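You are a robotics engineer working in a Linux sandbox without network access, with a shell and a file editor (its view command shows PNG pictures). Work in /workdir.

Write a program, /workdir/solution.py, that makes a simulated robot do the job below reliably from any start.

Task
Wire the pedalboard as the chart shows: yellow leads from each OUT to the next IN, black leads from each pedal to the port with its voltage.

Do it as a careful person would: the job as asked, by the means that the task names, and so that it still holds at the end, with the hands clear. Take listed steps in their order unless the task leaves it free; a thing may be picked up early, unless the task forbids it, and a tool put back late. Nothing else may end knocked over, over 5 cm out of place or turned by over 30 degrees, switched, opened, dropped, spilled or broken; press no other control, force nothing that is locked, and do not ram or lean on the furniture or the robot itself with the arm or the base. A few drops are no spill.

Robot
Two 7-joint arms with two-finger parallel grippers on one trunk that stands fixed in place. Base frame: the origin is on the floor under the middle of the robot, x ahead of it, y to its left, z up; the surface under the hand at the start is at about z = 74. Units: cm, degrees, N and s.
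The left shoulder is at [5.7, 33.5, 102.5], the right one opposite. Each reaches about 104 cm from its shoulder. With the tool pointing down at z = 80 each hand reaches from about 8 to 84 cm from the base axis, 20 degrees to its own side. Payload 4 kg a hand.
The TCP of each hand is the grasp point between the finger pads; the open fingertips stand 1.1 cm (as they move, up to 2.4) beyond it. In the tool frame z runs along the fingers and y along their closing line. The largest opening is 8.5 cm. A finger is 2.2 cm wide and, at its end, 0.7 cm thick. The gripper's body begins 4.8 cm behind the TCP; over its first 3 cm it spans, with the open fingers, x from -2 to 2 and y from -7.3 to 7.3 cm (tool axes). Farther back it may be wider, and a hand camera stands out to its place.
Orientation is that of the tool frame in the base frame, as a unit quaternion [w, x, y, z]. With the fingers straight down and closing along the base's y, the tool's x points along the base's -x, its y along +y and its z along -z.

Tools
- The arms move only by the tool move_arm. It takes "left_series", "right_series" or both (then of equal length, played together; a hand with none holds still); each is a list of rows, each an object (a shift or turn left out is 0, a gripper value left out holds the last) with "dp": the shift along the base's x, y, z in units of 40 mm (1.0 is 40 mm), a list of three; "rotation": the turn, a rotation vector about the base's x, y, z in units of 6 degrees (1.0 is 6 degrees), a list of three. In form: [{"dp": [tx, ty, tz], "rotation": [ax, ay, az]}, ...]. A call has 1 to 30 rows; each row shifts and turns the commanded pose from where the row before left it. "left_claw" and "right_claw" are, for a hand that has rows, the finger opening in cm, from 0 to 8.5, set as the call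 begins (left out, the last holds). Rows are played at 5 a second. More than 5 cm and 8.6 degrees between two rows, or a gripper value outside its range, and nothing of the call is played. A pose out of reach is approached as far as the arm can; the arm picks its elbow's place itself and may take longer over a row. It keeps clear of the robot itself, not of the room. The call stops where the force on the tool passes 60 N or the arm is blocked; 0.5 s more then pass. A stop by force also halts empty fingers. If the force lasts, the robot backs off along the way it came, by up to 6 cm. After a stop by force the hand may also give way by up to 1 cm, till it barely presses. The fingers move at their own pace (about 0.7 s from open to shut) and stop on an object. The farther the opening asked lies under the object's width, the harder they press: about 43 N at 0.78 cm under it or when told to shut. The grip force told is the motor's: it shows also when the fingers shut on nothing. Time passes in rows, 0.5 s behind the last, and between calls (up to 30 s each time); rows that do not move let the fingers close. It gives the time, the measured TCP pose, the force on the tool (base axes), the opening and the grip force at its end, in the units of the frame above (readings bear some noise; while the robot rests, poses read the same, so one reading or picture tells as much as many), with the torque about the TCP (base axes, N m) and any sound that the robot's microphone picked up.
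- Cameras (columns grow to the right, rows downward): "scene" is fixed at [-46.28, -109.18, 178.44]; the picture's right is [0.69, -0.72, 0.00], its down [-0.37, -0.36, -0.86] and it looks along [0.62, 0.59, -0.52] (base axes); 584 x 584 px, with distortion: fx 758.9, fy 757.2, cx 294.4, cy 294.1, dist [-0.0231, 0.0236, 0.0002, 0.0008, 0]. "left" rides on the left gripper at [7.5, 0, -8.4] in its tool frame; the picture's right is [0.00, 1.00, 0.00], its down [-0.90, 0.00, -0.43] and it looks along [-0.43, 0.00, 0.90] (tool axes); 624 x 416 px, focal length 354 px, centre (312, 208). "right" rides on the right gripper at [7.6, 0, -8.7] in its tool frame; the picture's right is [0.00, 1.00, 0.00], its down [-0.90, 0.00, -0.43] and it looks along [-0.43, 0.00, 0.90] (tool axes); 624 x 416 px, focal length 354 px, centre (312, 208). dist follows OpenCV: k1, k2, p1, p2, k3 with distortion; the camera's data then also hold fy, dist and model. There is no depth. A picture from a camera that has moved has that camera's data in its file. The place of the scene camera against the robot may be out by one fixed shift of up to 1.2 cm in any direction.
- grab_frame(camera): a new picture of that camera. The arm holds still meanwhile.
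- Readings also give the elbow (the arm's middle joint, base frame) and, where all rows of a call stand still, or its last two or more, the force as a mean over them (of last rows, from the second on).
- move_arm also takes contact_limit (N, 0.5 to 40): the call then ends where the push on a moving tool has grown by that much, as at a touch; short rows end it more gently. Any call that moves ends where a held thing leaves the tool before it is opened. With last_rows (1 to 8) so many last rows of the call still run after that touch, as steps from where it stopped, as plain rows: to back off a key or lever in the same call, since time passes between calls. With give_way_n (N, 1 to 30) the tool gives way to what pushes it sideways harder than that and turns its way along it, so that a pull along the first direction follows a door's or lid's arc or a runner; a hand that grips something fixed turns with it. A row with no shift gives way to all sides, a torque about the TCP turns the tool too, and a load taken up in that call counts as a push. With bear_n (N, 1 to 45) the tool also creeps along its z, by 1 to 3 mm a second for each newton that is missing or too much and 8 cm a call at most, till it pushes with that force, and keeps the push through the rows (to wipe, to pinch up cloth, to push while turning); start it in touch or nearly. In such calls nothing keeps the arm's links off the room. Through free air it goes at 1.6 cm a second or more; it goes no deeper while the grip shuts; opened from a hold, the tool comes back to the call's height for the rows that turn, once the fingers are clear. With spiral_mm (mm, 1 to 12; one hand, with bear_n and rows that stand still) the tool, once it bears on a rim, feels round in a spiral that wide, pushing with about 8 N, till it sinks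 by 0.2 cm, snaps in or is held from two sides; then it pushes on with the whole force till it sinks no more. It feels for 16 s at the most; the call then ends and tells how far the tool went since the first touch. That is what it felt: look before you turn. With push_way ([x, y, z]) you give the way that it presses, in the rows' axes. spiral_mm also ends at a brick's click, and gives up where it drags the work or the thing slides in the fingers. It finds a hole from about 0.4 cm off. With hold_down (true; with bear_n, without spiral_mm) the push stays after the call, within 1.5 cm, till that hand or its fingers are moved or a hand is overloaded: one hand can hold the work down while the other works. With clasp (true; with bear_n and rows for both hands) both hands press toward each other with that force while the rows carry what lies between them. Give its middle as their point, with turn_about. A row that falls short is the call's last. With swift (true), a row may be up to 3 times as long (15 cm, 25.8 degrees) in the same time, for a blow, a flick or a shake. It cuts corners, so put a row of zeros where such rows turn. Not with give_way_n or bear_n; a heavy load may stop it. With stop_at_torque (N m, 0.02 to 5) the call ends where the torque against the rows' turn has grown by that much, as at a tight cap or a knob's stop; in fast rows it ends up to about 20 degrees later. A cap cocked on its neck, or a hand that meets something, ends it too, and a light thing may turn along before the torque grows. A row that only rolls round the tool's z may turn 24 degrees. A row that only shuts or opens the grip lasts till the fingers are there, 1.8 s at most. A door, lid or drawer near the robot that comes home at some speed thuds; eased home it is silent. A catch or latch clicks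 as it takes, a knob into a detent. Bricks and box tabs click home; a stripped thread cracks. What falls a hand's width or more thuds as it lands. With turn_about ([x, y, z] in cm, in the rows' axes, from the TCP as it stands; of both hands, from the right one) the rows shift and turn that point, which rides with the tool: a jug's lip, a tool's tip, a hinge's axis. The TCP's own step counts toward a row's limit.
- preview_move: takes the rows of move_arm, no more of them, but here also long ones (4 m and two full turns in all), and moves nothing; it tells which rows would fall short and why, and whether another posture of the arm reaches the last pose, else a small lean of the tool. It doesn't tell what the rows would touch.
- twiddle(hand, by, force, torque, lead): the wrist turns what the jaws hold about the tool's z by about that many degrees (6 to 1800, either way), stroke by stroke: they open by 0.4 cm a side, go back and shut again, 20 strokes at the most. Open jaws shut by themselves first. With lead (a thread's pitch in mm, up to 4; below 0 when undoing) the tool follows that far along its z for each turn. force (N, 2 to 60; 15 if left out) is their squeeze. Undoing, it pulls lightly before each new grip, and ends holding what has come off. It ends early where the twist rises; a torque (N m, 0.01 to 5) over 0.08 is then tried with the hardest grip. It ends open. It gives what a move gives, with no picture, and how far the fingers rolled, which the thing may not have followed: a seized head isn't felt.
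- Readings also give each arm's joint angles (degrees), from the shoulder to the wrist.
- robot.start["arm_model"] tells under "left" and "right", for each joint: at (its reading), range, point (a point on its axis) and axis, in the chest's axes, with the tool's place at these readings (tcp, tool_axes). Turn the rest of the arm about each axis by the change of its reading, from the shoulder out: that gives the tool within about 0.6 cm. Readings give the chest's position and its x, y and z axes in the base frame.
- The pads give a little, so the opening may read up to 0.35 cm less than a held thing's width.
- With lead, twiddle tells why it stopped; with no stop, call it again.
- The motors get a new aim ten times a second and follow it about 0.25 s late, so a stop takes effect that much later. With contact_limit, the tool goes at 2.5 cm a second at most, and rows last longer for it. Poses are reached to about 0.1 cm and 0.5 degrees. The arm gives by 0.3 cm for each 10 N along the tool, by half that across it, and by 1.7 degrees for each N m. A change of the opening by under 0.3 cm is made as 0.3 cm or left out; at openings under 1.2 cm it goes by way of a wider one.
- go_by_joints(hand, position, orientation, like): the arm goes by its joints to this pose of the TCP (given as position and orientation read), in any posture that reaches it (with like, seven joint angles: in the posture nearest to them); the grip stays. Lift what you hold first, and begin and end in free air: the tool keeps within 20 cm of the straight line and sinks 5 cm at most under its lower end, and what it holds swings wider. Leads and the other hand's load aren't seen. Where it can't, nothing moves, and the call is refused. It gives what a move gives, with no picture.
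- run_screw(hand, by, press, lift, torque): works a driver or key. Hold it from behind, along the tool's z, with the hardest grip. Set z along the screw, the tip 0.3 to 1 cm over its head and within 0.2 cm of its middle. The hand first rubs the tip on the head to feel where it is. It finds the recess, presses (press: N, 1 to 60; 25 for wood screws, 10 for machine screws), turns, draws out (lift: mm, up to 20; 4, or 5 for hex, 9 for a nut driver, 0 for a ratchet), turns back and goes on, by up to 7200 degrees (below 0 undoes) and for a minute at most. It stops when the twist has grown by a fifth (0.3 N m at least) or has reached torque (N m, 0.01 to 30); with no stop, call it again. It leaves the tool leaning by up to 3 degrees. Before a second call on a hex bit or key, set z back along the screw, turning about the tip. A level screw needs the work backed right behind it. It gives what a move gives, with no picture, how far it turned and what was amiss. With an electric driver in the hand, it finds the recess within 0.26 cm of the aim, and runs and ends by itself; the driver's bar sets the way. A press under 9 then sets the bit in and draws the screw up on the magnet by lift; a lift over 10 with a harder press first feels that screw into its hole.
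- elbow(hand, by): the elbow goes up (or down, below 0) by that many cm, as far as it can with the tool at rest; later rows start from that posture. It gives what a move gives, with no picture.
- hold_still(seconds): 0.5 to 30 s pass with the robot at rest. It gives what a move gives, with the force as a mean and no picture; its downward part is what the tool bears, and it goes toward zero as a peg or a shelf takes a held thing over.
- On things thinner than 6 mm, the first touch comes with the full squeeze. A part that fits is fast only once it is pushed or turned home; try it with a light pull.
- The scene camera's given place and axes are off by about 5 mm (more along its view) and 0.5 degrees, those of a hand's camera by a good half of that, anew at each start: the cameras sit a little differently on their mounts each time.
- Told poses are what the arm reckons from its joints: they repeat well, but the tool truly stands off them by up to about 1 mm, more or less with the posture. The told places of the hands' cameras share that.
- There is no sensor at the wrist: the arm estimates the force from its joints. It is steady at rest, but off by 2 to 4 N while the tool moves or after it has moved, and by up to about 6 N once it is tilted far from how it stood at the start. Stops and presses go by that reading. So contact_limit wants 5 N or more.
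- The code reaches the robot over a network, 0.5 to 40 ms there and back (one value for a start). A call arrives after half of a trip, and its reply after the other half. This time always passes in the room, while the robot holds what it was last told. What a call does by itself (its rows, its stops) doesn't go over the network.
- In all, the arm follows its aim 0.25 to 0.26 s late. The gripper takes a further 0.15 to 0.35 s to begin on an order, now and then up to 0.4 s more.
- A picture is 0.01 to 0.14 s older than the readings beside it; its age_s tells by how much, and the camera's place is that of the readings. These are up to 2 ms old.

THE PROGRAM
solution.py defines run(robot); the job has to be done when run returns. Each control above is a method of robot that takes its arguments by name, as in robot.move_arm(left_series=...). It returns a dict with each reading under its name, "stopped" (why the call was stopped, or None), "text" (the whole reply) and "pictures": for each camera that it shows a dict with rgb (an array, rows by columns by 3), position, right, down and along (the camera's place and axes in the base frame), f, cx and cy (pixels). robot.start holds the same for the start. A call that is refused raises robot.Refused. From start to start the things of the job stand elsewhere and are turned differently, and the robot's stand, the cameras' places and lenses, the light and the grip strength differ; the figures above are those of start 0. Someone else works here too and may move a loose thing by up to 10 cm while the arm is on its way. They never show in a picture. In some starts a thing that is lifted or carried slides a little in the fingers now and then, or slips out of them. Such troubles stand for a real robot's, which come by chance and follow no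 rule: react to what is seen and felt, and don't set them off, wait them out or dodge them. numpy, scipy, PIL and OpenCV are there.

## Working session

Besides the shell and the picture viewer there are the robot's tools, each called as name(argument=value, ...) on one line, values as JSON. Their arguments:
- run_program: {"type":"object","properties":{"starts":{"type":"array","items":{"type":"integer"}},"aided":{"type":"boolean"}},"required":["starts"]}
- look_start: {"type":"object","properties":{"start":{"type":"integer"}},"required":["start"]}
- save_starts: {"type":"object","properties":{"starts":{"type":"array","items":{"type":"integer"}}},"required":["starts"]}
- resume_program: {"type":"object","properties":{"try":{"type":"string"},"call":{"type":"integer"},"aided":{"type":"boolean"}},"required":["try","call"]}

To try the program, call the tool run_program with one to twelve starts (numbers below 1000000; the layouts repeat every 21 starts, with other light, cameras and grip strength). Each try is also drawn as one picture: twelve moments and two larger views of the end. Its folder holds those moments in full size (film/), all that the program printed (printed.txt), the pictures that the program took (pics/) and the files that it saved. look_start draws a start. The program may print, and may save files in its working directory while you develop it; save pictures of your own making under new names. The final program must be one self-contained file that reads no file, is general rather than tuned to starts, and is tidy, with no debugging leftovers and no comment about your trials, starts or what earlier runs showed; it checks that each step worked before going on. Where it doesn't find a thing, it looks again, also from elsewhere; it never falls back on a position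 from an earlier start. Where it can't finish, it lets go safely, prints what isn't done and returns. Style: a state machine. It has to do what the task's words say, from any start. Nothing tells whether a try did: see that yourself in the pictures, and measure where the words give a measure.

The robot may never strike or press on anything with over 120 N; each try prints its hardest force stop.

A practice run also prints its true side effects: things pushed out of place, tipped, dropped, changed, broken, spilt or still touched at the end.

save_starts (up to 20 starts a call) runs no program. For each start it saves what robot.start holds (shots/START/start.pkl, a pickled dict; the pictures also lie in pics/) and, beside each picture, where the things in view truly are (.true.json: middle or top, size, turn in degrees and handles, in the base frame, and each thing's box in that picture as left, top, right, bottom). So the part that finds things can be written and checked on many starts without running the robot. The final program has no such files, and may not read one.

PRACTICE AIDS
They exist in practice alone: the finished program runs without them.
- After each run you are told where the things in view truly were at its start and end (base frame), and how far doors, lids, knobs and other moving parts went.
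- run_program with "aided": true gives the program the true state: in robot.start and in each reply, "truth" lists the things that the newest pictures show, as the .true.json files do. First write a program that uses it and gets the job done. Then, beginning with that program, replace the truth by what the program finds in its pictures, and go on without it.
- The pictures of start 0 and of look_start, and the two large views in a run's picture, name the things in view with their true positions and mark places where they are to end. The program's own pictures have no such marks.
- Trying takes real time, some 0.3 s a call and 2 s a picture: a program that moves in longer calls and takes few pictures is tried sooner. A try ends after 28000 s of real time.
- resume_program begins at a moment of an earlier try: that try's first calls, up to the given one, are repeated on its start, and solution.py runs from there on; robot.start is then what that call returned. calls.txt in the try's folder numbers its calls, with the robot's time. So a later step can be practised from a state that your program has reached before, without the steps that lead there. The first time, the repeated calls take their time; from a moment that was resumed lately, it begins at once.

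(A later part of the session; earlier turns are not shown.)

```bash
cd /workdir && ls src dev tmp | head -120 && wc -l src/* && diff -r src tmp/src_v9 | head -120
```

```text
dev:
build.py
e1.py
e2.py
e3.py
e4.py
e5.py
g1.py
lib0.py
resume.py
spy.py
x1.py
x2.py
x3.py
x4.py
x5.py
x6.py
x7.py
x9.py

src:
a_head.py
b_geom.py
c_arms.py
d_board.py
e_leads.py
f_plan.py
g_job.py

tmp:
ba.py
br.py
chartpics.pkl
dat.py
e1.py
e2.py
e3.py
e4.py
e5.py
ed.py
geo.py
h1.txt
h2.txt
held.pkl
insp.txt
kin.py
kin2.py
kin3.py
lab.py
lay.py
lg.py
m2.py
m_left_0.png
m_left_18.png
m_left_9.png
m_right_0.png
m_right_18.png
m_right_9.png
m_scene_0.png
m_scene_12.png
m_scene_18.png
m_scene_6.png
mk_chart.py
mm.py
mont.py
mp.py
pan.py
pdbg.py
ps_0.txt
ps_11.txt
ps_16.txt
ps_6.txt
ps_a.txt
ps_b.txt
psim.py
rdbg.py
rpark.py
rprep.py
rprep2.py
rs.py
src_v1
src_v2
src_v25
src_v3
src_v4
src_v5
src_v6
src_v7
src_v8
src_v9
sv.py
t_age.py
t_aim.py
t_brink.py
t_cal.py
t_cal2.py
t_ch.py
t_chart.py
t_chart2.py
t_chart3.py
t_chart4.py
t_clear.py
t_drag.py
t_edge.py
t_ent.py
t_fing.py
t_gr.py
t_hand.py
t_held.py
t_held2.py
t_hoist.py
t_hug.py
t_ins.py
t_insp.py
t_lead.py
t_ledge.py
t_look.py
t_look2.py
t_loop.py
t_or.py
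    25 src/a_head.py
   168 src/b_geom.py
   244 src/c_arms.py
   264 src/d_board.py
   412 src/e_leads.py
   576 src/f_plan.py
   438 src/g_job.py
  2127 total
diff -r src/e_leads.py tmp/src_v9/e_leads.py
129,138d128
<     def alongside(self, lead):
<         """Where its cable runs close to another lead: points midway between the two, and how far inward of that it is."""
<         nearest = lead.beads[gap(self.course[:, None, :2], lead.beads[:, :2]).argmin(1), :3]
<         close = gap(self.course, nearest) < 2.0
<         return (self.course + nearest)[close] / 2, (self.course - nearest)[close, 0]
< 
<     def crosses(self, lead):
<         _, inward = self.alongside(lead)
<         return (inward > 0.3).any() and (inward < -0.3).any()
< 
329,343d318
< 
< 
< def rise_over(lead, crossed, steep, slanting):
<     """How much higher a cable lies than one that it crosses: in the slanting view the upper one shifts inward."""
<     middles, inward = lead.alongside(crossed)
<     offsets, spreads, slants = np.arange(-2.2, 2.21, 0.1), [], []
<     for view in (steep, slanting):
<         points = view.flatten(middles[:, None] + offsets[:, None] * INWARD)
<         share = np.maximum(view.read(view.maps[lead.kind], points) - 0.3, 1e-6)
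<         share /= share.sum(1, keepdims=True)
<         spreads.append(np.sqrt(share @ offsets ** 2 - (share @ offsets) ** 2))
<         slants.append((middles[:, 0].mean() - view.picture.eye[0]) / view.picture.eye[2])
<     weights = np.clip(inward, -0.4, 0.4)
<     weights -= weights.mean()
<     return 2.0 * weights @ (spreads[1] - spreads[0]) / np.abs(weights).sum() / (slants[1] - slants[0])
diff -r src/g_job.py tmp/src_v9/g_job.py
236d235
<         self.last_down[hold.hand] = hold.pose
```

```bash
cd /workdir && cat src/f_plan.py
```

```text
# ---------------------------------------------------------------- holding and carrying

FINGERTIP, FINGER_HALF_WIDTH = 2.38, 1.1    # beyond the TCP with the fingers nearly shut; across their closing line
TABLE_GAP = 0.08                    # left under the fingertips
BITE = 0.65                         # the most that the fingertips reach past a piece's axis
SAG = 0.1                           # a lifted piece hangs so much lower in the fingers
CARRY_H, LAY_H = 6.5, 1.5
HOIST_H, TOUCH_H = 45.0, 37.0       # a power lead held so high hangs free, or just touches the table
HOIST_LEAN = 30.0                   # up there the wrist leans back toward the robot, for reach
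STANDOFF = 1.0                      # between a socket and the tip that is about to enter it


def hand_gap(pose, opening, points):
    """How far points are from the hand and its camera."""
    local = (points - pose.place) @ pose.axes
    x, y, z = np.abs(local[:, 0]), np.abs(local[:, 1]), local[:, 2]
    half = opening / 2
    thickness = np.interp(z, [-7.8, -6.6, -2.0, -1.4], [3.75, 2.0, 2.0, FINGER_HALF_WIDTH])
    width = np.interp(z, [-10.0, -8.4, -6.6, -2.7, -1.4, FINGERTIP],
                      [3.75, 5.0, 6.3 + 0.12 * opening, half + 3.1, half + 1.4, half + 0.8])
    outside = np.linalg.norm(np.maximum([x - thickness, y - width, z - FINGERTIP], 0.0), axis=0)
    return np.minimum(outside, np.linalg.norm(local - CAMERA_PLACE, axis=1) - 3.2)


@dataclass(frozen=True, eq=False)
class Hold:
    """How a hand takes a piece: tilt is the hand's when the piece is level; a half turn puts the camera ahead of it."""
    hand: str
    piece: Piece
    tilt: float
    turn: float = 0.0
    roll: float = 0.0
    slide: float = 0.0              # how far the piece has slid ahead in the fingers

    @property
    def opening(self):
        return max(2 * self.piece.radius + 0.9, 1.4)

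    @cached_property
    def lean(self):
        pitch = -self.piece.pitch if self.turn else self.piece.pitch
        return Pose(np.zeros(3), self.piece.yaw + self.turn, self.tilt + pitch, self.roll)

    @cached_property
    def bite(self):
        """How far the fingertips' middle can get past the piece's axis."""
        _, tilt, roll = np.abs(np.sin(np.radians(self.lean.angles)))
        lowest = FINGER_HALF_WIDTH * tilt + (self.opening / 2 + 0.75) * roll
        return min(self.piece.middle[2] - lowest - TABLE_GAP, BITE)

    @cached_property
    def pose(self):
        nip = self.piece.at(-0.15) + self.bite * replace(self.lean, tilt=0.0).axes[:, 2]
        return self.lean.shifted(nip - FINGERTIP * self.lean.axes[:, 2])

    def backed_off(self, distance):
        return self.pose.shifted(distance * (0.2 * UP - 0.8 * self.pose.axes[:, 2]))

    def room(self, beads):
        """How far the hand keeps from each bead on its way down."""
        return np.min([hand_gap(self.backed_off(distance), self.opening, beads[:, :3])
                       for distance in (0.0, 2.0, 4.0)], axis=0) - beads[:, 3]

    def riding(self, point, pose):
        """Where a point of the piece is with the hand at a pose."""
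        offset = point + self.slide * self.piece.axis - SAG * UP - self.pose.place
        return pose.place + pose.axes @ (offset @ self.pose.axes)

    def held(self, pose):
        """The piece with the hand at a pose."""
        axis = self.riding(self.piece.at(1.0), pose) - self.riding(self.piece.middle, pose)
        return replace(self.piece, middle=self.riding(self.piece.middle, pose), yaw=bearing(axis),
                       pitch=math.degrees(math.asin(axis[2])))

    def placing(self, point, place, lean):
        """The hand's pose, turned like lean, that has a point of the piece at a place."""
        return lean.shifted(place - self.riding(point, lean))

    def carrying(self, middle, yaw):
        """The hand's pose that has the piece level at a place."""
        roll = -HOIST_LEAN * math.sin(math.radians(yaw + self.turn)) * (middle[2] >= TOUCH_H)
        return self.placing(self.piece.middle, middle, Pose(np.zeros(3), yaw + self.turn, self.tilt, roll))


@dataclass(frozen=True, eq=False)
class Move:
    """A piece taken and carried through stations (place, yaw): into a socket, or to be laid down at the last."""
    hold: Hold
    stations: list
    socket: Socket = None

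    def holding(self, **changes):
        return replace(self, hold=replace(self.hold, **changes))

    def looks(self, arms):
        """Two poses from which the hand sees the piece, the first from the side."""
        pose = self.hold.pose
        side = np.sign((arms.shoulder(self.hold.hand) - pose.place) @ pose.axes[:, 1]) * pose.axes[:, 1]
        return [self.hold.backed_off(13.0).shifted(7.0 * side), self.hold.backed_off(7.0)]

    def route(self):
        """The hand's poses from the lift on."""
        lift = self.hold.pose.shifted(max(CARRY_H - self.hold.piece.middle[2], 0.0) * UP)
        return [lift] * (not self.hold.piece.socket) + [self.hold.carrying(*station) for station in self.stations]

    def plugged(self, depth):
        """The hand's pose with the plug's tip so deep in the socket."""
        return self.hold.carrying(self.socket.mouth + (depth - self.hold.piece.kind.tip - BODY / 2) * INWARD, 0.0)

    def laid_down(self):
        return self.hold.carrying(lifted(self.stations[-1][0], LAY_H), self.stations[-1][1])


def trail(lead, tail, *places):
    """Where a lead's far end comes to lie when its other end is drawn straight from place to place."""
    length = max(gap(*(plug.middle for plug in lead.plugs)), lead.kind.cable_length + 3.0)
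    for start, goal in zip(places, places[1:]):
        for share in np.linspace(0.1, 1.0, 10):
            way = lifted(start + share * (goal - start) - tail, 0.0)
            tail = tail + np.maximum(gap(way, 0.0) - length, 0.0)[..., None] * unit(way)
    return tail


# ---------------------------------------------------------------- planning

@dataclass(frozen=True)
class Link:
    """Two sockets that one lead is to join."""
    kind: Kind
    left: Socket
    right: Socket

    def __str__(self):
        return f"{self.kind.name} lead between {self.left} and {self.right}"

    @property
    def sockets(self):
        return {self.left, self.right}

    @property
    def middle(self):
        return (self.left.v + self.right.v) / 2

    @property
    def span(self):
        return self.left.v - self.right.v

    @property
    def half_width(self):
        """Of the part of the table that its loop will cover."""
        return max(self.span / 2 + 1.5, 5.5)

    @property
    def depth(self):
        return BODY + RELIEF + min(2 * self.kind.cable_length / math.pi - self.span / 2, 13.0) + 1.5

    def covers(self, points):
        """Whether its loop would come to lie over any of some points."""
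        return bool(((points[..., 0] > -self.depth) & (np.abs(points[..., 1] - self.middle) < self.half_width)).any())


def list_links(sockets, chain):
    """The links in working order: the widest patch link, then from left to right, so that no loop traps a lead."""
    ends = [(PATCH, sockets[a, "OUT"], sockets[b, "IN"]) for a, b in zip(chain, chain[1:])]
    ends += [(POWER, sockets[pedal, "power"], sockets[SUPPLY, sockets[pedal, "power"].label]) for pedal in PEDALS]
    links = [Link(kind, *sorted(pair, key=lambda socket: -socket.v)) for kind, *pair in ends]
    first = max(links, key=lambda link: link.span * (link.kind is PATCH))
    return sorted(links, key=lambda link: (link is not first, -link.middle))


SEAT_TILTS = {12.0: 0.0, 20.0: 1.5, 6.0: 2.0, 28.0: 6.0}        # with their costs: a leaning hand has a shallow bite
RELAY_LEANS = ([(tilt, 0.0) for tilt in (0.0, 12.0, -12.0, 24.0, -24.0, -34.0, -44.0)]
               + [(0.0, roll) for roll in (10.0, -10.0, 17.0, -17.0)])
MOST_ROLL = {PATCH: 17.0, POWER: 10.0}      # with more, the upper finger misses the plug
RELAY_COST = 10.0                   # of a move that seats nothing
DRAG_COST, JAM_COST, HOIST_COST, UNPLUG_COST = 10.0, 20.0, 20.0, 40.0
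UNDER_COST = 3.0                    # for each cm that a lead is left in the way of a loop
TIDY_LIMIT = 65.0                   # no more is spent on getting it out of the way
BRINK, RESCUE_LIMIT = 1.2, 40.0     # a plug so near to the table's edge is fetched back, at this cost at most
MIRED = 8.0                         # a plug whose place costs more than this is better dragged out
MOST_PUSH = 5.0                     # a lead that is pushed farther along itself bows out
NEAR_END = 9.0                      # a plug follows a piece of cable that is held so near to it
NO_BEAD = np.array([99.0, 0.0, 0.0, 0.0])
BEST_LANE = {PATCH: -9.0, POWER: -14.0}     # a stiff lead swings outward when its plug is turned to a socket


def is_arched(beads):
    """Which beads are cable that stands out high from the sockets, so that fingertips can get under it."""
    return (beads[:, 2] > 2.6) & (beads[:, 0] < -7.0)


class Planner:
    """Proposes moves for the leads as they were last seen; costs are in rough units of trouble."""

    def __init__(self, arms, board, leads, made, setbacks):
        self.arms, self.board, self.leads, self.made, self.setbacks = arms, board, leads, made, setbacks
        self.arches = np.vstack([NO_BEAD, *(lead.beads[is_arched(lead.beads)] for lead in leads if len(lead.sockets) == 2)])

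    def moves(self, links, tidy):
        """Moves that bring on the first of the open links, best first; with tidy, other leads make way first."""
        link, shares = links[0], self.share_out(links)
        begun = link in shares and shares[link].sockets
        for kind in (POWER, PATCH) if tidy else ():
            options = []
            for later, lead in shares.items():
                if later is not link and lead.kind is kind and not lead.sockets:
                    shift, limit = self.way_out(lead, links[:links.index(later)])
                    if shift < -20.0 or (shift and link.covers(lead.beads) and (begun or shift < 0)):
                        options += [(cost, move) for cost, move in self.parkings(lead, np.sign(shift), limit)
                                    if cost < TIDY_LIMIT + UNDER_COST * abs(shift)]
                        options += [(cost, move) for cost, move in self.uncoverings(lead, link) if cost < TIDY_LIMIT]
            yield from self.ranked(options, 5)
        if link in shares and len(shares[link].sockets) < 2:
            lead = shares[link]
            plug, socket, side = self.next_plug(lead, link)
            yield from self.ranked([*self.seatings(lead, plug, socket, side), *self.stagings(lead, plug, socket, side),
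                                    *self.clearings(lead, plug), *self.drags(lead, plug),
                                    *(() if begun else self.fetchings(link))], 20)

    def ranked(self, options, count):
        """The cheapest few moves that keep clear of the boxes and within reach."""
        moves = (move for cost, move in sorted(options, key=lambda option: option[0]) if cost < np.inf)
        return itertools.islice(filter(self.is_clear, moves), count)

    def path(self, move):
        end = move.plugged(move.hold.piece.kind.tip) if move.socket else move.laid_down()
        return [*move.looks(self.arms), move.hold.pose, *move.route(), end]

    def is_clear(self, move, path=None, margin=0.3):
        path = path or self.path(move)
        poses = (a.toward(b, share) for a, b in zip(path, path[1:]) for share in (0.0, 0.25, 0.5, 0.75, 1.0))
        return all(self.arms.within_reach(move.hold.hand, pose)
                   and hand_gap(pose, move.hold.opening, self.board.skin).min() > margin for pose in poses)

    def share_out(self, links):
        """Which lead is to make each link: the one that is in it, else so that the leads move least."""
        shares = {link: lead for link in links for lead in self.leads if lead.sockets & link.sockets}

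        def effort(link, lead):
            order = links.index(link)
            shift, _ = self.way_out(lead, links[:order])
            distance = link.middle - lead.course[:, 1].mean()
            head = lead.outer_plug(shift or distance).middle
            cramped = self.cramping(head) + max(2.0 - gap(self.others(lead, seated=[False])[:, :3], head).min(), 0.0)
            return abs(shift) + RELAY_COST * bool(shift) + 0.005 * distance ** 2 + (6.0 - order) * cramped

        for kind in KINDS:
            free = [lead for lead in self.leads if lead.kind is kind and not lead.sockets]
            wanting = [link for link in links if link.kind is kind and link not in shares][:len(free)]
            shares.update(zip(wanting, min(itertools.permutations(free, len(wanting)),
                                           key=lambda order: sum(map(effort, wanting, order)))))
        return shares

    def way_out(self, lead, links):
        """How far left a lead must go to be out from under the loops of some links, and past which v."""
        if not any(link.covers(lead.beads) for link in links):
            return 0.0, None
        left = max(link.middle + link.half_width for link in links)
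        right = min(link.middle - link.half_width for link in links)
        length, along = gap(*(plug.tip for plug in lead.plugs)), lead.beads[:, 1]
        ways = [(left - along.min(), left)] * bool(left + length < self.board.left + 1.0)
        ways += [(right - along.max(), right)] * bool(right - length > self.board.right - 1.0)
        return min(ways, key=lambda way: abs(way[0]), default=(0.0, None))

    def next_plug(self, lead, link):
        """The plug to seat next, its socket and the side that this is on; a first plug pulls its lead along."""
        sockets = {1.0: link.left, -1.0: link.right}
        if lead.sockets:
            side = 1.0 if link.right in lead.sockets else -1.0
            return next(plug for plug in lead.plugs if not plug.socket), sockets[side], side
        side = math.copysign(1.0, link.middle - lead.course[:, 1].mean())
        head, tail = lead.outer_plug(side).middle, lead.outer_plug(-side).middle
        if gap(tail, sockets[side].mouth) < lead.kind.cable_length + 6.0 and self.mire(lead, tail) > max(self.mire(lead, head), MIRED):
            side = -side
        return lead.outer_plug(side), sockets[side], side

    def others(self, lead, seated=(False, True)):
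        """The beads of the other leads, or of just the loose or the seated ones."""
        return np.vstack([NO_BEAD, *(own.beads for own in self.leads if own is not lead and bool(own.sockets) in seated)])

    def sidestep(self, hold):
        """How far in front of a hold the fingers come down, to push back a loop that stands over it."""
        if not hold.piece.socket:
            for step in (0.0, 1.5, 2.5, 3.5):
                if hold.room(self.arches + step * np.append(INWARD, 0.0)).min() > 0.9:
                    return step
        return 0.0

    def trouble(self, hold, lead, socket=None):
        """The cost of a hold: endless if it can't be taken, high if other cables are in the fingers' way."""
< truncated lines 293-364 >
...dle, hold.piece.middle))
        stations = self.approach(lead.kind, socket)[::-1]
        start, far = stations[-1][0], lead.far_plug(plug)
        if not far.socket:
            far = replace(far, middle=trail(lead, far.middle, plug.middle, start))
        options = [(200.0, Move(hold, stations + [(start - 6.0 * INWARD, 0.0)]))]
        for side in [math.copysign(1.0, socket.v - far.middle[1])] if far.socket else (1.0, -1.0):
            spots, run, yaws, _, costs = self.spots(lead, start, far, side)
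            costs = costs + np.minimum(self.staging_cost(lead, socket, side, spots, yaws), RELAY_COST)
            costs[self.arms.slack(hold.hand, lifted(spots, 3.0), heading(yaws, hold.tilt - 90.0)) < 2.5] = np.inf
            options += [(costs[best], Move(hold, stations + [(spots[best] - run[best], yaws[best]), (spots[best], yaws[best])]))
                        for best in np.argsort(costs)[:20]]
        return next(((cost, move) for cost, move in sorted(options, key=lambda option: option[0])
                     if self.is_clear(move, [*move.route()[-3:], move.laid_down()])), options[0])

    @staticmethod
    def approach(kind, socket):
        """The last stations before a socket."""
        ready = socket.mouth - (BODY / 2 + kind.tip + STANDOFF) * INWARD
        return [(lifted(ready, CARRY_H), 0.0), (ready, 0.0)]

    def seatings(self, lead, plug, socket, side):
        """Ways to carry a plug straight into its socket."""
        if not plug.match:
            return
        start, yaw = lifted(plug.middle, CARRY_H), wrap(plug.yaw, 90.0 * side)
        way, approach, routes = side * (socket.v - start[1]), self.approach(lead.kind, socket), []
        if lead.sockets or way < 8.0:
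            routes.append((0.0, [(np.array([-9.5, (start[1] + socket.v) / 2, CARRY_H]), yaw / 2)] + approach))
        else:
            for lane in self.lanes():
                stations = [(np.array([lane, v, CARRY_H]), 90.0 * side)
                            for v in (start[1] + side * min(way - 7.0, 10.0), socket.v - side * 7.0)] + approach
                tail = trail(lead, lead.far_plug(plug).middle, start, *(place for place, _ in stations[:3]))
                head = np.array([-12.0, socket.v, 0.0])
                hemmed = max(4.0 - gap(self.others(lead)[:, :3], tail).min(), 0.0)
                routes.append((0.3 * self.crowding(lead, head[None], tail[None])[0] + 2.0 * hemmed
                               + 0.2 * abs(lane - BEST_LANE[lead.kind]), stations))
        least = min(cost for cost, _ in routes)
        for hand, tilt in itertools.product(HANDS, SEAT_TILTS):
            hold = Hold(hand, replace(plug, yaw=yaw), tilt)
            trouble = self.trouble(hold, lead, socket) + self.strain(hand, tilt, socket)
            for cost, stations in routes:
                yield trouble + min(cost - least, 5.0), Move(hold, stations, socket)

    def staging_cost(self, lead, socket, side, spots, yaws):
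        """How ill plugs that lie at spots are placed for one hand to take them and seat them."""
        reached = np.zeros(len(spots), bool)
        for hand, tilt in itertools.product(HANDS, list(SEAT_TILTS)[:2]):
            if self.strain(hand, tilt, socket) < 4.0:
                reached |= self.arms.slack(hand, lifted(spots, 2.5), heading(yaws, tilt - 90.0)) > 4.0
        past = side * (spots[:, 1] - socket.v)
        return ~reached * (10.0 + 0.5 * np.abs(past)) + 0.5 * np.maximum(past, 0.0) * (not lead.sockets)

    def stagings(self, lead, plug, socket, side):
        """Ways to lay a plug where one hand can take it and seat it."""
        return self.relays(lead, plug, side, lambda spots, yaws, _: self.staging_cost(lead, socket, side, spots, yaws))

    def parkings(self, lead, side, limit):
        """Ways to pull a lead by its outer end to one side, till all of it is past a v, or first to free that end."""
        def shortfall(spots, _, tails):
            under = side * (limit - tails[:, 1]) + BODY / 2 + lead.kind.tip + 1.5
            off_lane = np.abs(tails[:, 0] - BEST_LANE[lead.kind]) + np.abs(spots[:, 0] - BEST_LANE[lead.kind])
            helps = (side * (tails[:, 1] - tail.middle[1]) > 3.0) | (self.cramping(spots) < self.cramping(head.middle) - 1.0)
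            return np.where(helps, UNDER_COST * np.maximum(under, 0.0) + 0.2 * off_lane, np.inf)

        head, tail = lead.outer_plug(side), lead.outer_plug(-side)
        return self.relays(lead, head, side, shortfall)

    def uncoverings(self, lead, link):
        """Ways to lay a plug that a link's loop would hide in front of that loop; parking its lead is better."""
        for side in (1.0, -1.0):
            if link.covers(lead.outer_plug(side).middle):
                yield from self.relays(lead, lead.outer_plug(side), side,
                                       lambda spots, *_: np.where(spots[:, 0] < -link.depth - 1.5, 35.0, np.inf))

    def clearings(self, lead, plug):
        """Ways to shift the loose leads that lie against a plug, or against the one that it can be dragged by."""
        for loose, end, side in itertools.product(self.leads, lead.plugs, (1.0, -1.0)):
            if loose is not lead and not (loose.sockets or end.socket) and gap(loose.beads[:, :3], end.middle).min() < 3.0:
                yield from ((cost + (RELAY_COST + DRAG_COST) * (end is not plug), move)
                            for cost, move in self.partings(loose, side, end.middle))

    def partings(self, lead, side, place):
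        """Ways to move a lead away from a place by its outer end; a limp lead's other end follows only a pull."""
        def shortfall(spots, _, tails):
            room = gap(spots[:, None] + np.linspace(-0.1, 1.1, 25)[:, None] * (tails - spots)[:, None], place).min(1)
            follows = lead.kind is PATCH or gap(head.middle, place) < 1.5 * NEAR_END or gap(tails, tail.middle) > 3.0
            return np.where(follows & (room > gap(lead.beads[:, :3], place).min() + 1.0),
                            4.0 * np.maximum(4.5 - room, 0.0) + 0.3 * gap(spots, head.middle), np.inf)

        head, tail = lead.outer_plug(side), lead.outer_plug(-side)
        yield from ((cost + self.jam(lead, tail), move) for cost, move in self.relays(lead, head, side, shortfall))
        yield from ((cost + RELAY_COST, move) for cost, move in self.hoists(lead, head, side, shortfall))

    def rescues(self):
        """Ways to pull a loose lead back that could slide over the table's edge, by its other end."""
        for lead in self.leads:
            outer, inner = sorted(lead.plugs, key=lambda plug: self.board.margin(plug.middle))
            if not lead.sockets and self.board.margin(outer.middle) < BRINK:
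                ways = self.relays(lead, inner, math.copysign(1.0, inner.middle[1] - outer.middle[1]), lambda spots, _, tails:
                                   np.where(self.board.margin(tails) > BRINK + 2.0, 0.2 * gap(spots, inner.middle), np.inf))
                yield from ((cost, move) for cost, move in ways if cost < RESCUE_LIMIT)

    def drags(self, lead, plug):
        """Ways to drag a plug that is hard to get at by its lead's other plug, which may have to leave its socket."""
        def shortfall(spots, yaws, tails):
            cost = DRAG_COST + self.jam(lead, plug) + 4.0 * self.cramping(tails + NEAR_END * heading(yaws))
            return np.where(gap(tails, plug.middle) > 2.5, cost, np.inf)

        far = lead.far_plug(plug)
        if far.socket:
            return [(UNPLUG_COST + cost, move) for cost, move in self.in_socket(far.socket, pull_out=True)]
        return self.relays(lead, far, math.copysign(1.0, far.middle[1] - plug.middle[1]), shortfall)

    def fetchings(self, link):
        """Ways to hoist any loose lead for a link by its far end, and to lay its near end where that can be seated."""
        for lead in self.leads:
            if lead.kind is link.kind and not lead.sockets:
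                plug, socket, side = self.next_plug(lead, link)
                yield from self.hoists(lead, lead.far_plug(plug), -side, lambda _, yaws, tails:
                                       self.staging_cost(lead, socket, side, tails, wrap(yaws + 180.0)))

    def jam(self, lead, plug):
        """The cost of pulling on a power lead's end that lies against another loose lead, which tends to come along."""
        end, beads = lead.beads[gap(lead.beads[:, :3], plug.middle) < NEAR_END], self.others(lead, seated=[False])
        return JAM_COST * (lead.kind is POWER and (gap(end[:, None, :3], beads[:, :3]) - end[:, 3:] - beads[:, 3]).min() < 0.3)

    def places(self):
        """Places over the table at which a plug may be laid down."""
        along = np.arange(self.board.right + 3.0, self.board.left - 2.0, 1.5)
        return np.stack(np.meshgrid(self.lanes(), along, CARRY_H), -1).reshape(-1, 3)

    def spots(self, lead, start, far, side):
        """Places to lay a plug that is at start: each with the last straight run to it, its yaw, tail and cost."""
        spots = self.places()
        shifts = spots - start
        run = np.maximum(np.abs(shifts[:, 1:2]) - 12.0, 0.0) * np.sign(shifts[:, 1:2]) * LEFTWARD
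        if far.socket:
            tails = np.tile([-10.0, far.socket.v + 3.0 * side, 0.0], (len(spots), 1))
            slack = lead.kind.cable_length - gap(spots, tails)
            costs = np.where((slack > 4.5) & (slack < 14.0), 0.5 * slack - 2.0, np.inf)
        else:
            turning = trail(lead, far.middle, start, spots - run)
            tails, push = trail(lead, turning, spots - run, spots), gap(start, far.middle) - gap(spots, far.middle)
            costs = (np.where(push < MOST_PUSH, 0.6 * np.maximum(push, 0.0), np.inf) + self.mire(lead, tails)
                     + self.sweeping(lead, start, far.middle, spots - run, turning))
        yaws = wrap(bearing(spots - tails), 90.0 * side)
        costs = costs + self.crowding(lead, spots, tails) + 1.5 * self.mire(lead, spots) + 0.05 * gap(spots, start)
        return spots, run, yaws, tails, np.where(np.abs(yaws - 90.0 * side) < 60.0, costs, np.inf)

    def holds(self, lead, piece, behind=0.0):
        """Ways to hold a piece that is so far behind the plug to be laid down, with their costs."""
        most_roll = MOST_ROLL[lead.kind] * isinstance(piece, Plug)
        for hand, half_turn, (tilt, roll) in itertools.product(HANDS, (0.0, 180.0), RELAY_LEANS):
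            hold = Hold(hand, piece, tilt, -math.copysign(half_turn, piece.yaw), roll)
            trouble = self.trouble(hold, lead) if abs(roll) <= most_roll else np.inf
            if trouble < np.inf:
                yield trouble + (0.06 * abs(tilt) + 0.025 * roll ** 2) * (1 + bool(behind)) + bool(half_turn) + 0.5 * behind, hold

    def reaches(self, hold, places, yaws):
        """Whether the hand can lay what it holds down at places."""
        return self.arms.slack(hold.hand, lifted(places, 3.0), heading(yaws + hold.turn, hold.tilt - 90.0)) > 2.5

    def relays(self, lead, plug, side, shortfall):
        """Ways to lay a plug down elsewhere, held by itself or its cable; shortfall rates the places, yaws and tails."""
        start = lifted(plug.middle, CARRY_H)
        spots, run, yaws, tails, costs = self.spots(lead, start, lead.far_plug(plug), side)
        costs = costs + RELAY_COST + shortfall(spots, yaws, tails)
        for piece, behind in lead.pieces(plug):
            flipped = behind > 0 and isinstance(piece, Plug)
            piece = replace(piece, yaw=wrap(piece.yaw, 90.0 * side * (-1 if flipped else 1)))
            if behind < NEAR_END:
                facing, places = yaws, spots - behind * heading(yaws)
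                follows = not behind or lead.kind is PATCH or (places - piece.middle) @ piece.axis < 0.6 * MOST_PUSH
            elif lead.kind is POWER or lead.sockets:        # only a stiff, loose lead shifts as a whole
                continue
            else:
                facing, places = np.full(len(spots), piece.yaw), piece.middle + lifted(spots - start, CARRY_H - piece.middle[2])
                follows = (gap(spots, start) < 9.0) & (np.abs((spots - start) @ piece.axis) < MOST_PUSH)
            safe = np.minimum(self.board.margin(places), self.board.margin(spots)) > (4.5 if behind else 0.0)
            rated = np.where(follows & safe & (gap(places, piece.middle) > 3.0), costs + self.staleness(piece, places), np.inf)
            for trouble, hold in self.holds(lead, piece, behind) if rated.min() < np.inf else ():
                own = np.where(self.reaches(hold, places, facing), rated, np.inf)
                best = own.argmin()
                yield own[best] + trouble, Move(hold, [(places[best] - run[best], facing[best]), (places[best], facing[best])])

    def hoists(self, lead, plug, side, shortfall):
        """Ways to lift a limp lead right off the table by a plug, which frees it from others, and to lay it out afresh."""
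        if lead.kind is PATCH or lead.sockets or not plug.match:
            return
        length, facing = lead.kind.cable_length + BODY + RELIEF, 90.0 * side
        spots, yaws = np.repeat(self.places(), 3, axis=0), np.tile(facing + np.array([-10.0, 0.0, 10.0]), len(self.places()))
        tails = spots - length * heading(yaws)
        landings = lifted(tails - 3.0 * heading(yaws), HOIST_H)
        costs = (RELAY_COST + HOIST_COST + shortfall(spots, yaws, tails) + self.crowding(lead, spots, tails) + self.staleness(plug, spots)
                 + self.mire(lead, spots) + self.mire(lead, tails) + self.mire(lead, landings) + 0.05 * gap(spots, plug.middle))
        costs[(self.board.margin(landings) < 4.5) | (landings[:, 0] > -8.0)] = np.inf
        peaks = lifted(np.linspace(lead.far_plug(plug).middle, plug.middle, 9)[:5], HOIST_H)
        peaks[:, 0] = np.clip(peaks[:, 0], self.board.front + 6.0, -9.0)
        for trouble, hold in self.holds(lead, replace(plug, yaw=wrap(plug.yaw, facing))) if costs.min() < np.inf else ():
            way = hold.carrying(peaks[0], facing).axes[:, 2]
            over_peaks, over_landings = (self.arms.slack(hold.hand, places - 2.0 * way, way) > 2.5 for places in (peaks, landings))
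            own = np.where(self.reaches(hold, spots, yaws) & over_landings & over_peaks.any(), costs, np.inf)
            best, peak = own.argmin(), over_peaks.argmax()
            stations = [peaks[peak], landings[best], lifted(landings[best], TOUCH_H), spots[best]]
            yield own[best] + trouble + peak, Move(hold, [(place, yaws[best]) for place in stations])

    def staleness(self, piece, places):
        """The cost of laying a piece where the last few moves laid one, or of taking up again what they laid down."""
        laid = [move.stations[-1][0] for move in self.made[-8:] if not move.socket and move.hold.piece.kind is piece.kind]
        again = sum(gap(piece.middle, place) < NEAR_END for place in laid)
        return 6.0 * (sum(gap(places, place) < 4.5 for place in laid) + max(again - 1, 0))
```

```bash
cd /workdir && sed -n 288,368p src/f_plan.py
```

```text
                    return step
        return 0.0

    def trouble(self, hold, lead, socket=None):
        """The cost of a hold: endless if it can't be taken, high if other cables are in the fingers' way."""
        if (not self.arms.within_reach(hold.hand, hold.pose) or self.board.margin(hold.piece.middle) < 0.8
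                or hand_gap(hold.pose, hold.opening, self.board.skin).min() < 0.4):
            return np.inf
        beads, step = self.others(lead), self.sidestep(hold)
        if not isinstance(hold.piece, Plug) and gap(beads[:, :3], hold.piece.middle).min() < 0.6:
            return np.inf
        beads[:, 0] += step * is_arched(beads)
        room = hold.room(beads)
        if ((room < 0.0) & (beads[:, 2] > 3.0) & (beads[:, 3] > 0.5)).any():        # a seated plug does not give way
            return np.inf
        room = (room - np.interp(beads[:, 2], [2.9, 3.4], [0.0, 0.8])).min()       # the fingers' links can catch a high cable
        near = [failed for failed in self.setbacks if gap(failed.hold.piece.middle, hold.piece.middle) < 2.5]
        alike = [failed for failed in self.setbacks if (failed.hold.hand, failed.hold.tilt) == (hold.hand, hold.tilt)
                 and (failed in near or socket and failed.socket == socket)]
        return (np.interp(room, [-0.15, 0.1, 0.6], [40.0, 6.0, 0.0]) + np.interp(abs(hold.pose.yaw), [100, 170], [0, 6])
                + 4.0 * step + 3.5 * len(near) * (len(near) + 1) + 2.0 * len(alike))

    def mire(self, lead, places):
        """The cost of a plug's lying at places: in or by loops, where it can't be seen, or where moves have failed."""
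        loops = self.others(lead, seated=[True])
        lack = np.interp(loops[:, 2], [0.5, 2.9, 4.1], [2.4, 3.2, 4.8]) - gap(places[..., None, :], loops[:, :3])
        unseen = sum(20.0 * (gap(places, plug.middle) < 7.0) for plug in lead.plugs if not plug.match)
        failed = sum(5.0 * (gap(places, move.hold.piece.middle) < 3.0) for move in self.setbacks)
        inside = ((loops[:, 2] > 1.5) & (loops[:, 0] < places[..., :1]) & (np.abs(loops[:, 1] - places[..., 1:2]) < 0.5)).any(-1)
        return 10.0 * (np.maximum(lack.max(-1), 0.0) + inside) + unseen + failed

    def cramping(self, places):
        """How much room a hand lacks between the boxes and plugs that lie at places."""
        to_boxes = np.minimum(self.board.clearance(lifted(places, 6.5)), self.board.clearance(lifted(places, 14.0)) - 1.5)
        return np.maximum(6.5 - to_boxes, 0.0)

    def crowding(self, lead, heads, tails):
        """The cost of laying a lead straight from each head to each tail."""
        beads, shares = self.others(lead), np.linspace(-0.05, 1.05, 23)
        points = heads[:, None] + shares[:, None] * (tails - heads)[:, None]
        room, nearest = cKDTree(beads[:, :2]).query(points[..., :2])
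        weight = np.interp(shares, [0.05, 0.1, 0.9, 0.95], [4.0, 0.3, 0.3, 2.0])
        weight = np.where(beads[nearest, 3] > 0.5, 1.0 + 1.5 * weight, weight)
        cost = (weight * np.maximum(1.0 - room / 3.5, 0.0) ** 2).sum(1)
        for ends, weight in ((heads, 2.0), (tails, 1.0)):
            cost += weight * (self.cramping(ends) + 2.0 * np.maximum(4.0 - self.board.margin(ends), 0.0))
        return cost

    def sweeping(self, lead, start, tail, heads, tails):
        """The cost of shoving other loose leads aside when a lead swings from one line to others."""
        beads, sides = self.others(lead, seated=[False]), []
        for a, b in ((start[None], tail[None]), (heads, tails)):
            share = (beads[:, 1] - a[:, 1:2]) / (b[:, 1:2] - a[:, 1:2] + 1e-6)
            sides.append(np.sign(beads[:, 0] - a[:, :1] - share * (b[:, :1] - a[:, :1])) * (np.abs(share - 0.5) < 0.5))
        return 0.15 * (sides[0] * sides[1] < 0).sum(1)

    def lanes(self):
        return np.arange(self.board.front + 3.0, -6.0, 1.5)

    def strain(self, hand, tilt, socket):
        """The cost of working at a socket with a hand at a tilt; the arm needs reach to spare for rocking a plug."""
        slack = self.arms.slack(hand, socket.mouth + 2.0 * (UP - INWARD), heading(0.0, tilt - 90.0))
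        return SEAT_TILTS[tilt] + np.interp(slack, [1.5, 2.5, 4.5], [20.0, 3.0, 0.0])

    def in_socket(self, socket, pull_out):
        """Ways to push a plug home that is part way in, or else to pull it out and lay it down."""
        for plug in (plug for lead in self.leads for plug in lead.plugs if plug.socket == socket):
            for hand, tilt in itertools.product(HANDS, SEAT_TILTS):
                hold, cost = Hold(hand, plug, tilt), self.strain(hand, tilt, socket)
                if self.arms.within_reach(hand, hold.pose):
                    further, move = self.withdrawal(hold, socket) if pull_out else (0.0, Move(hold, [], socket))
                    yield cost + 0.2 * further, move

    def withdrawal(self, hold, socket):
        """The cost and the move of taking a held plug back from a socket, to a good place for another try."""
        lead, plug = min(((lead, plug) for lead in self.leads for plug in lead.plugs if lead.kind is hold.piece.kind),
                         key=lambda pair: gap(pair[1].middle, hold.piece.middle))
        stations = self.approach(lead.kind, socket)[::-1]
        start, far = stations[-1][0], lead.far_plug(plug)
        if not far.socket:
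            far = replace(far, middle=trail(lead, far.middle, plug.middle, start))
```

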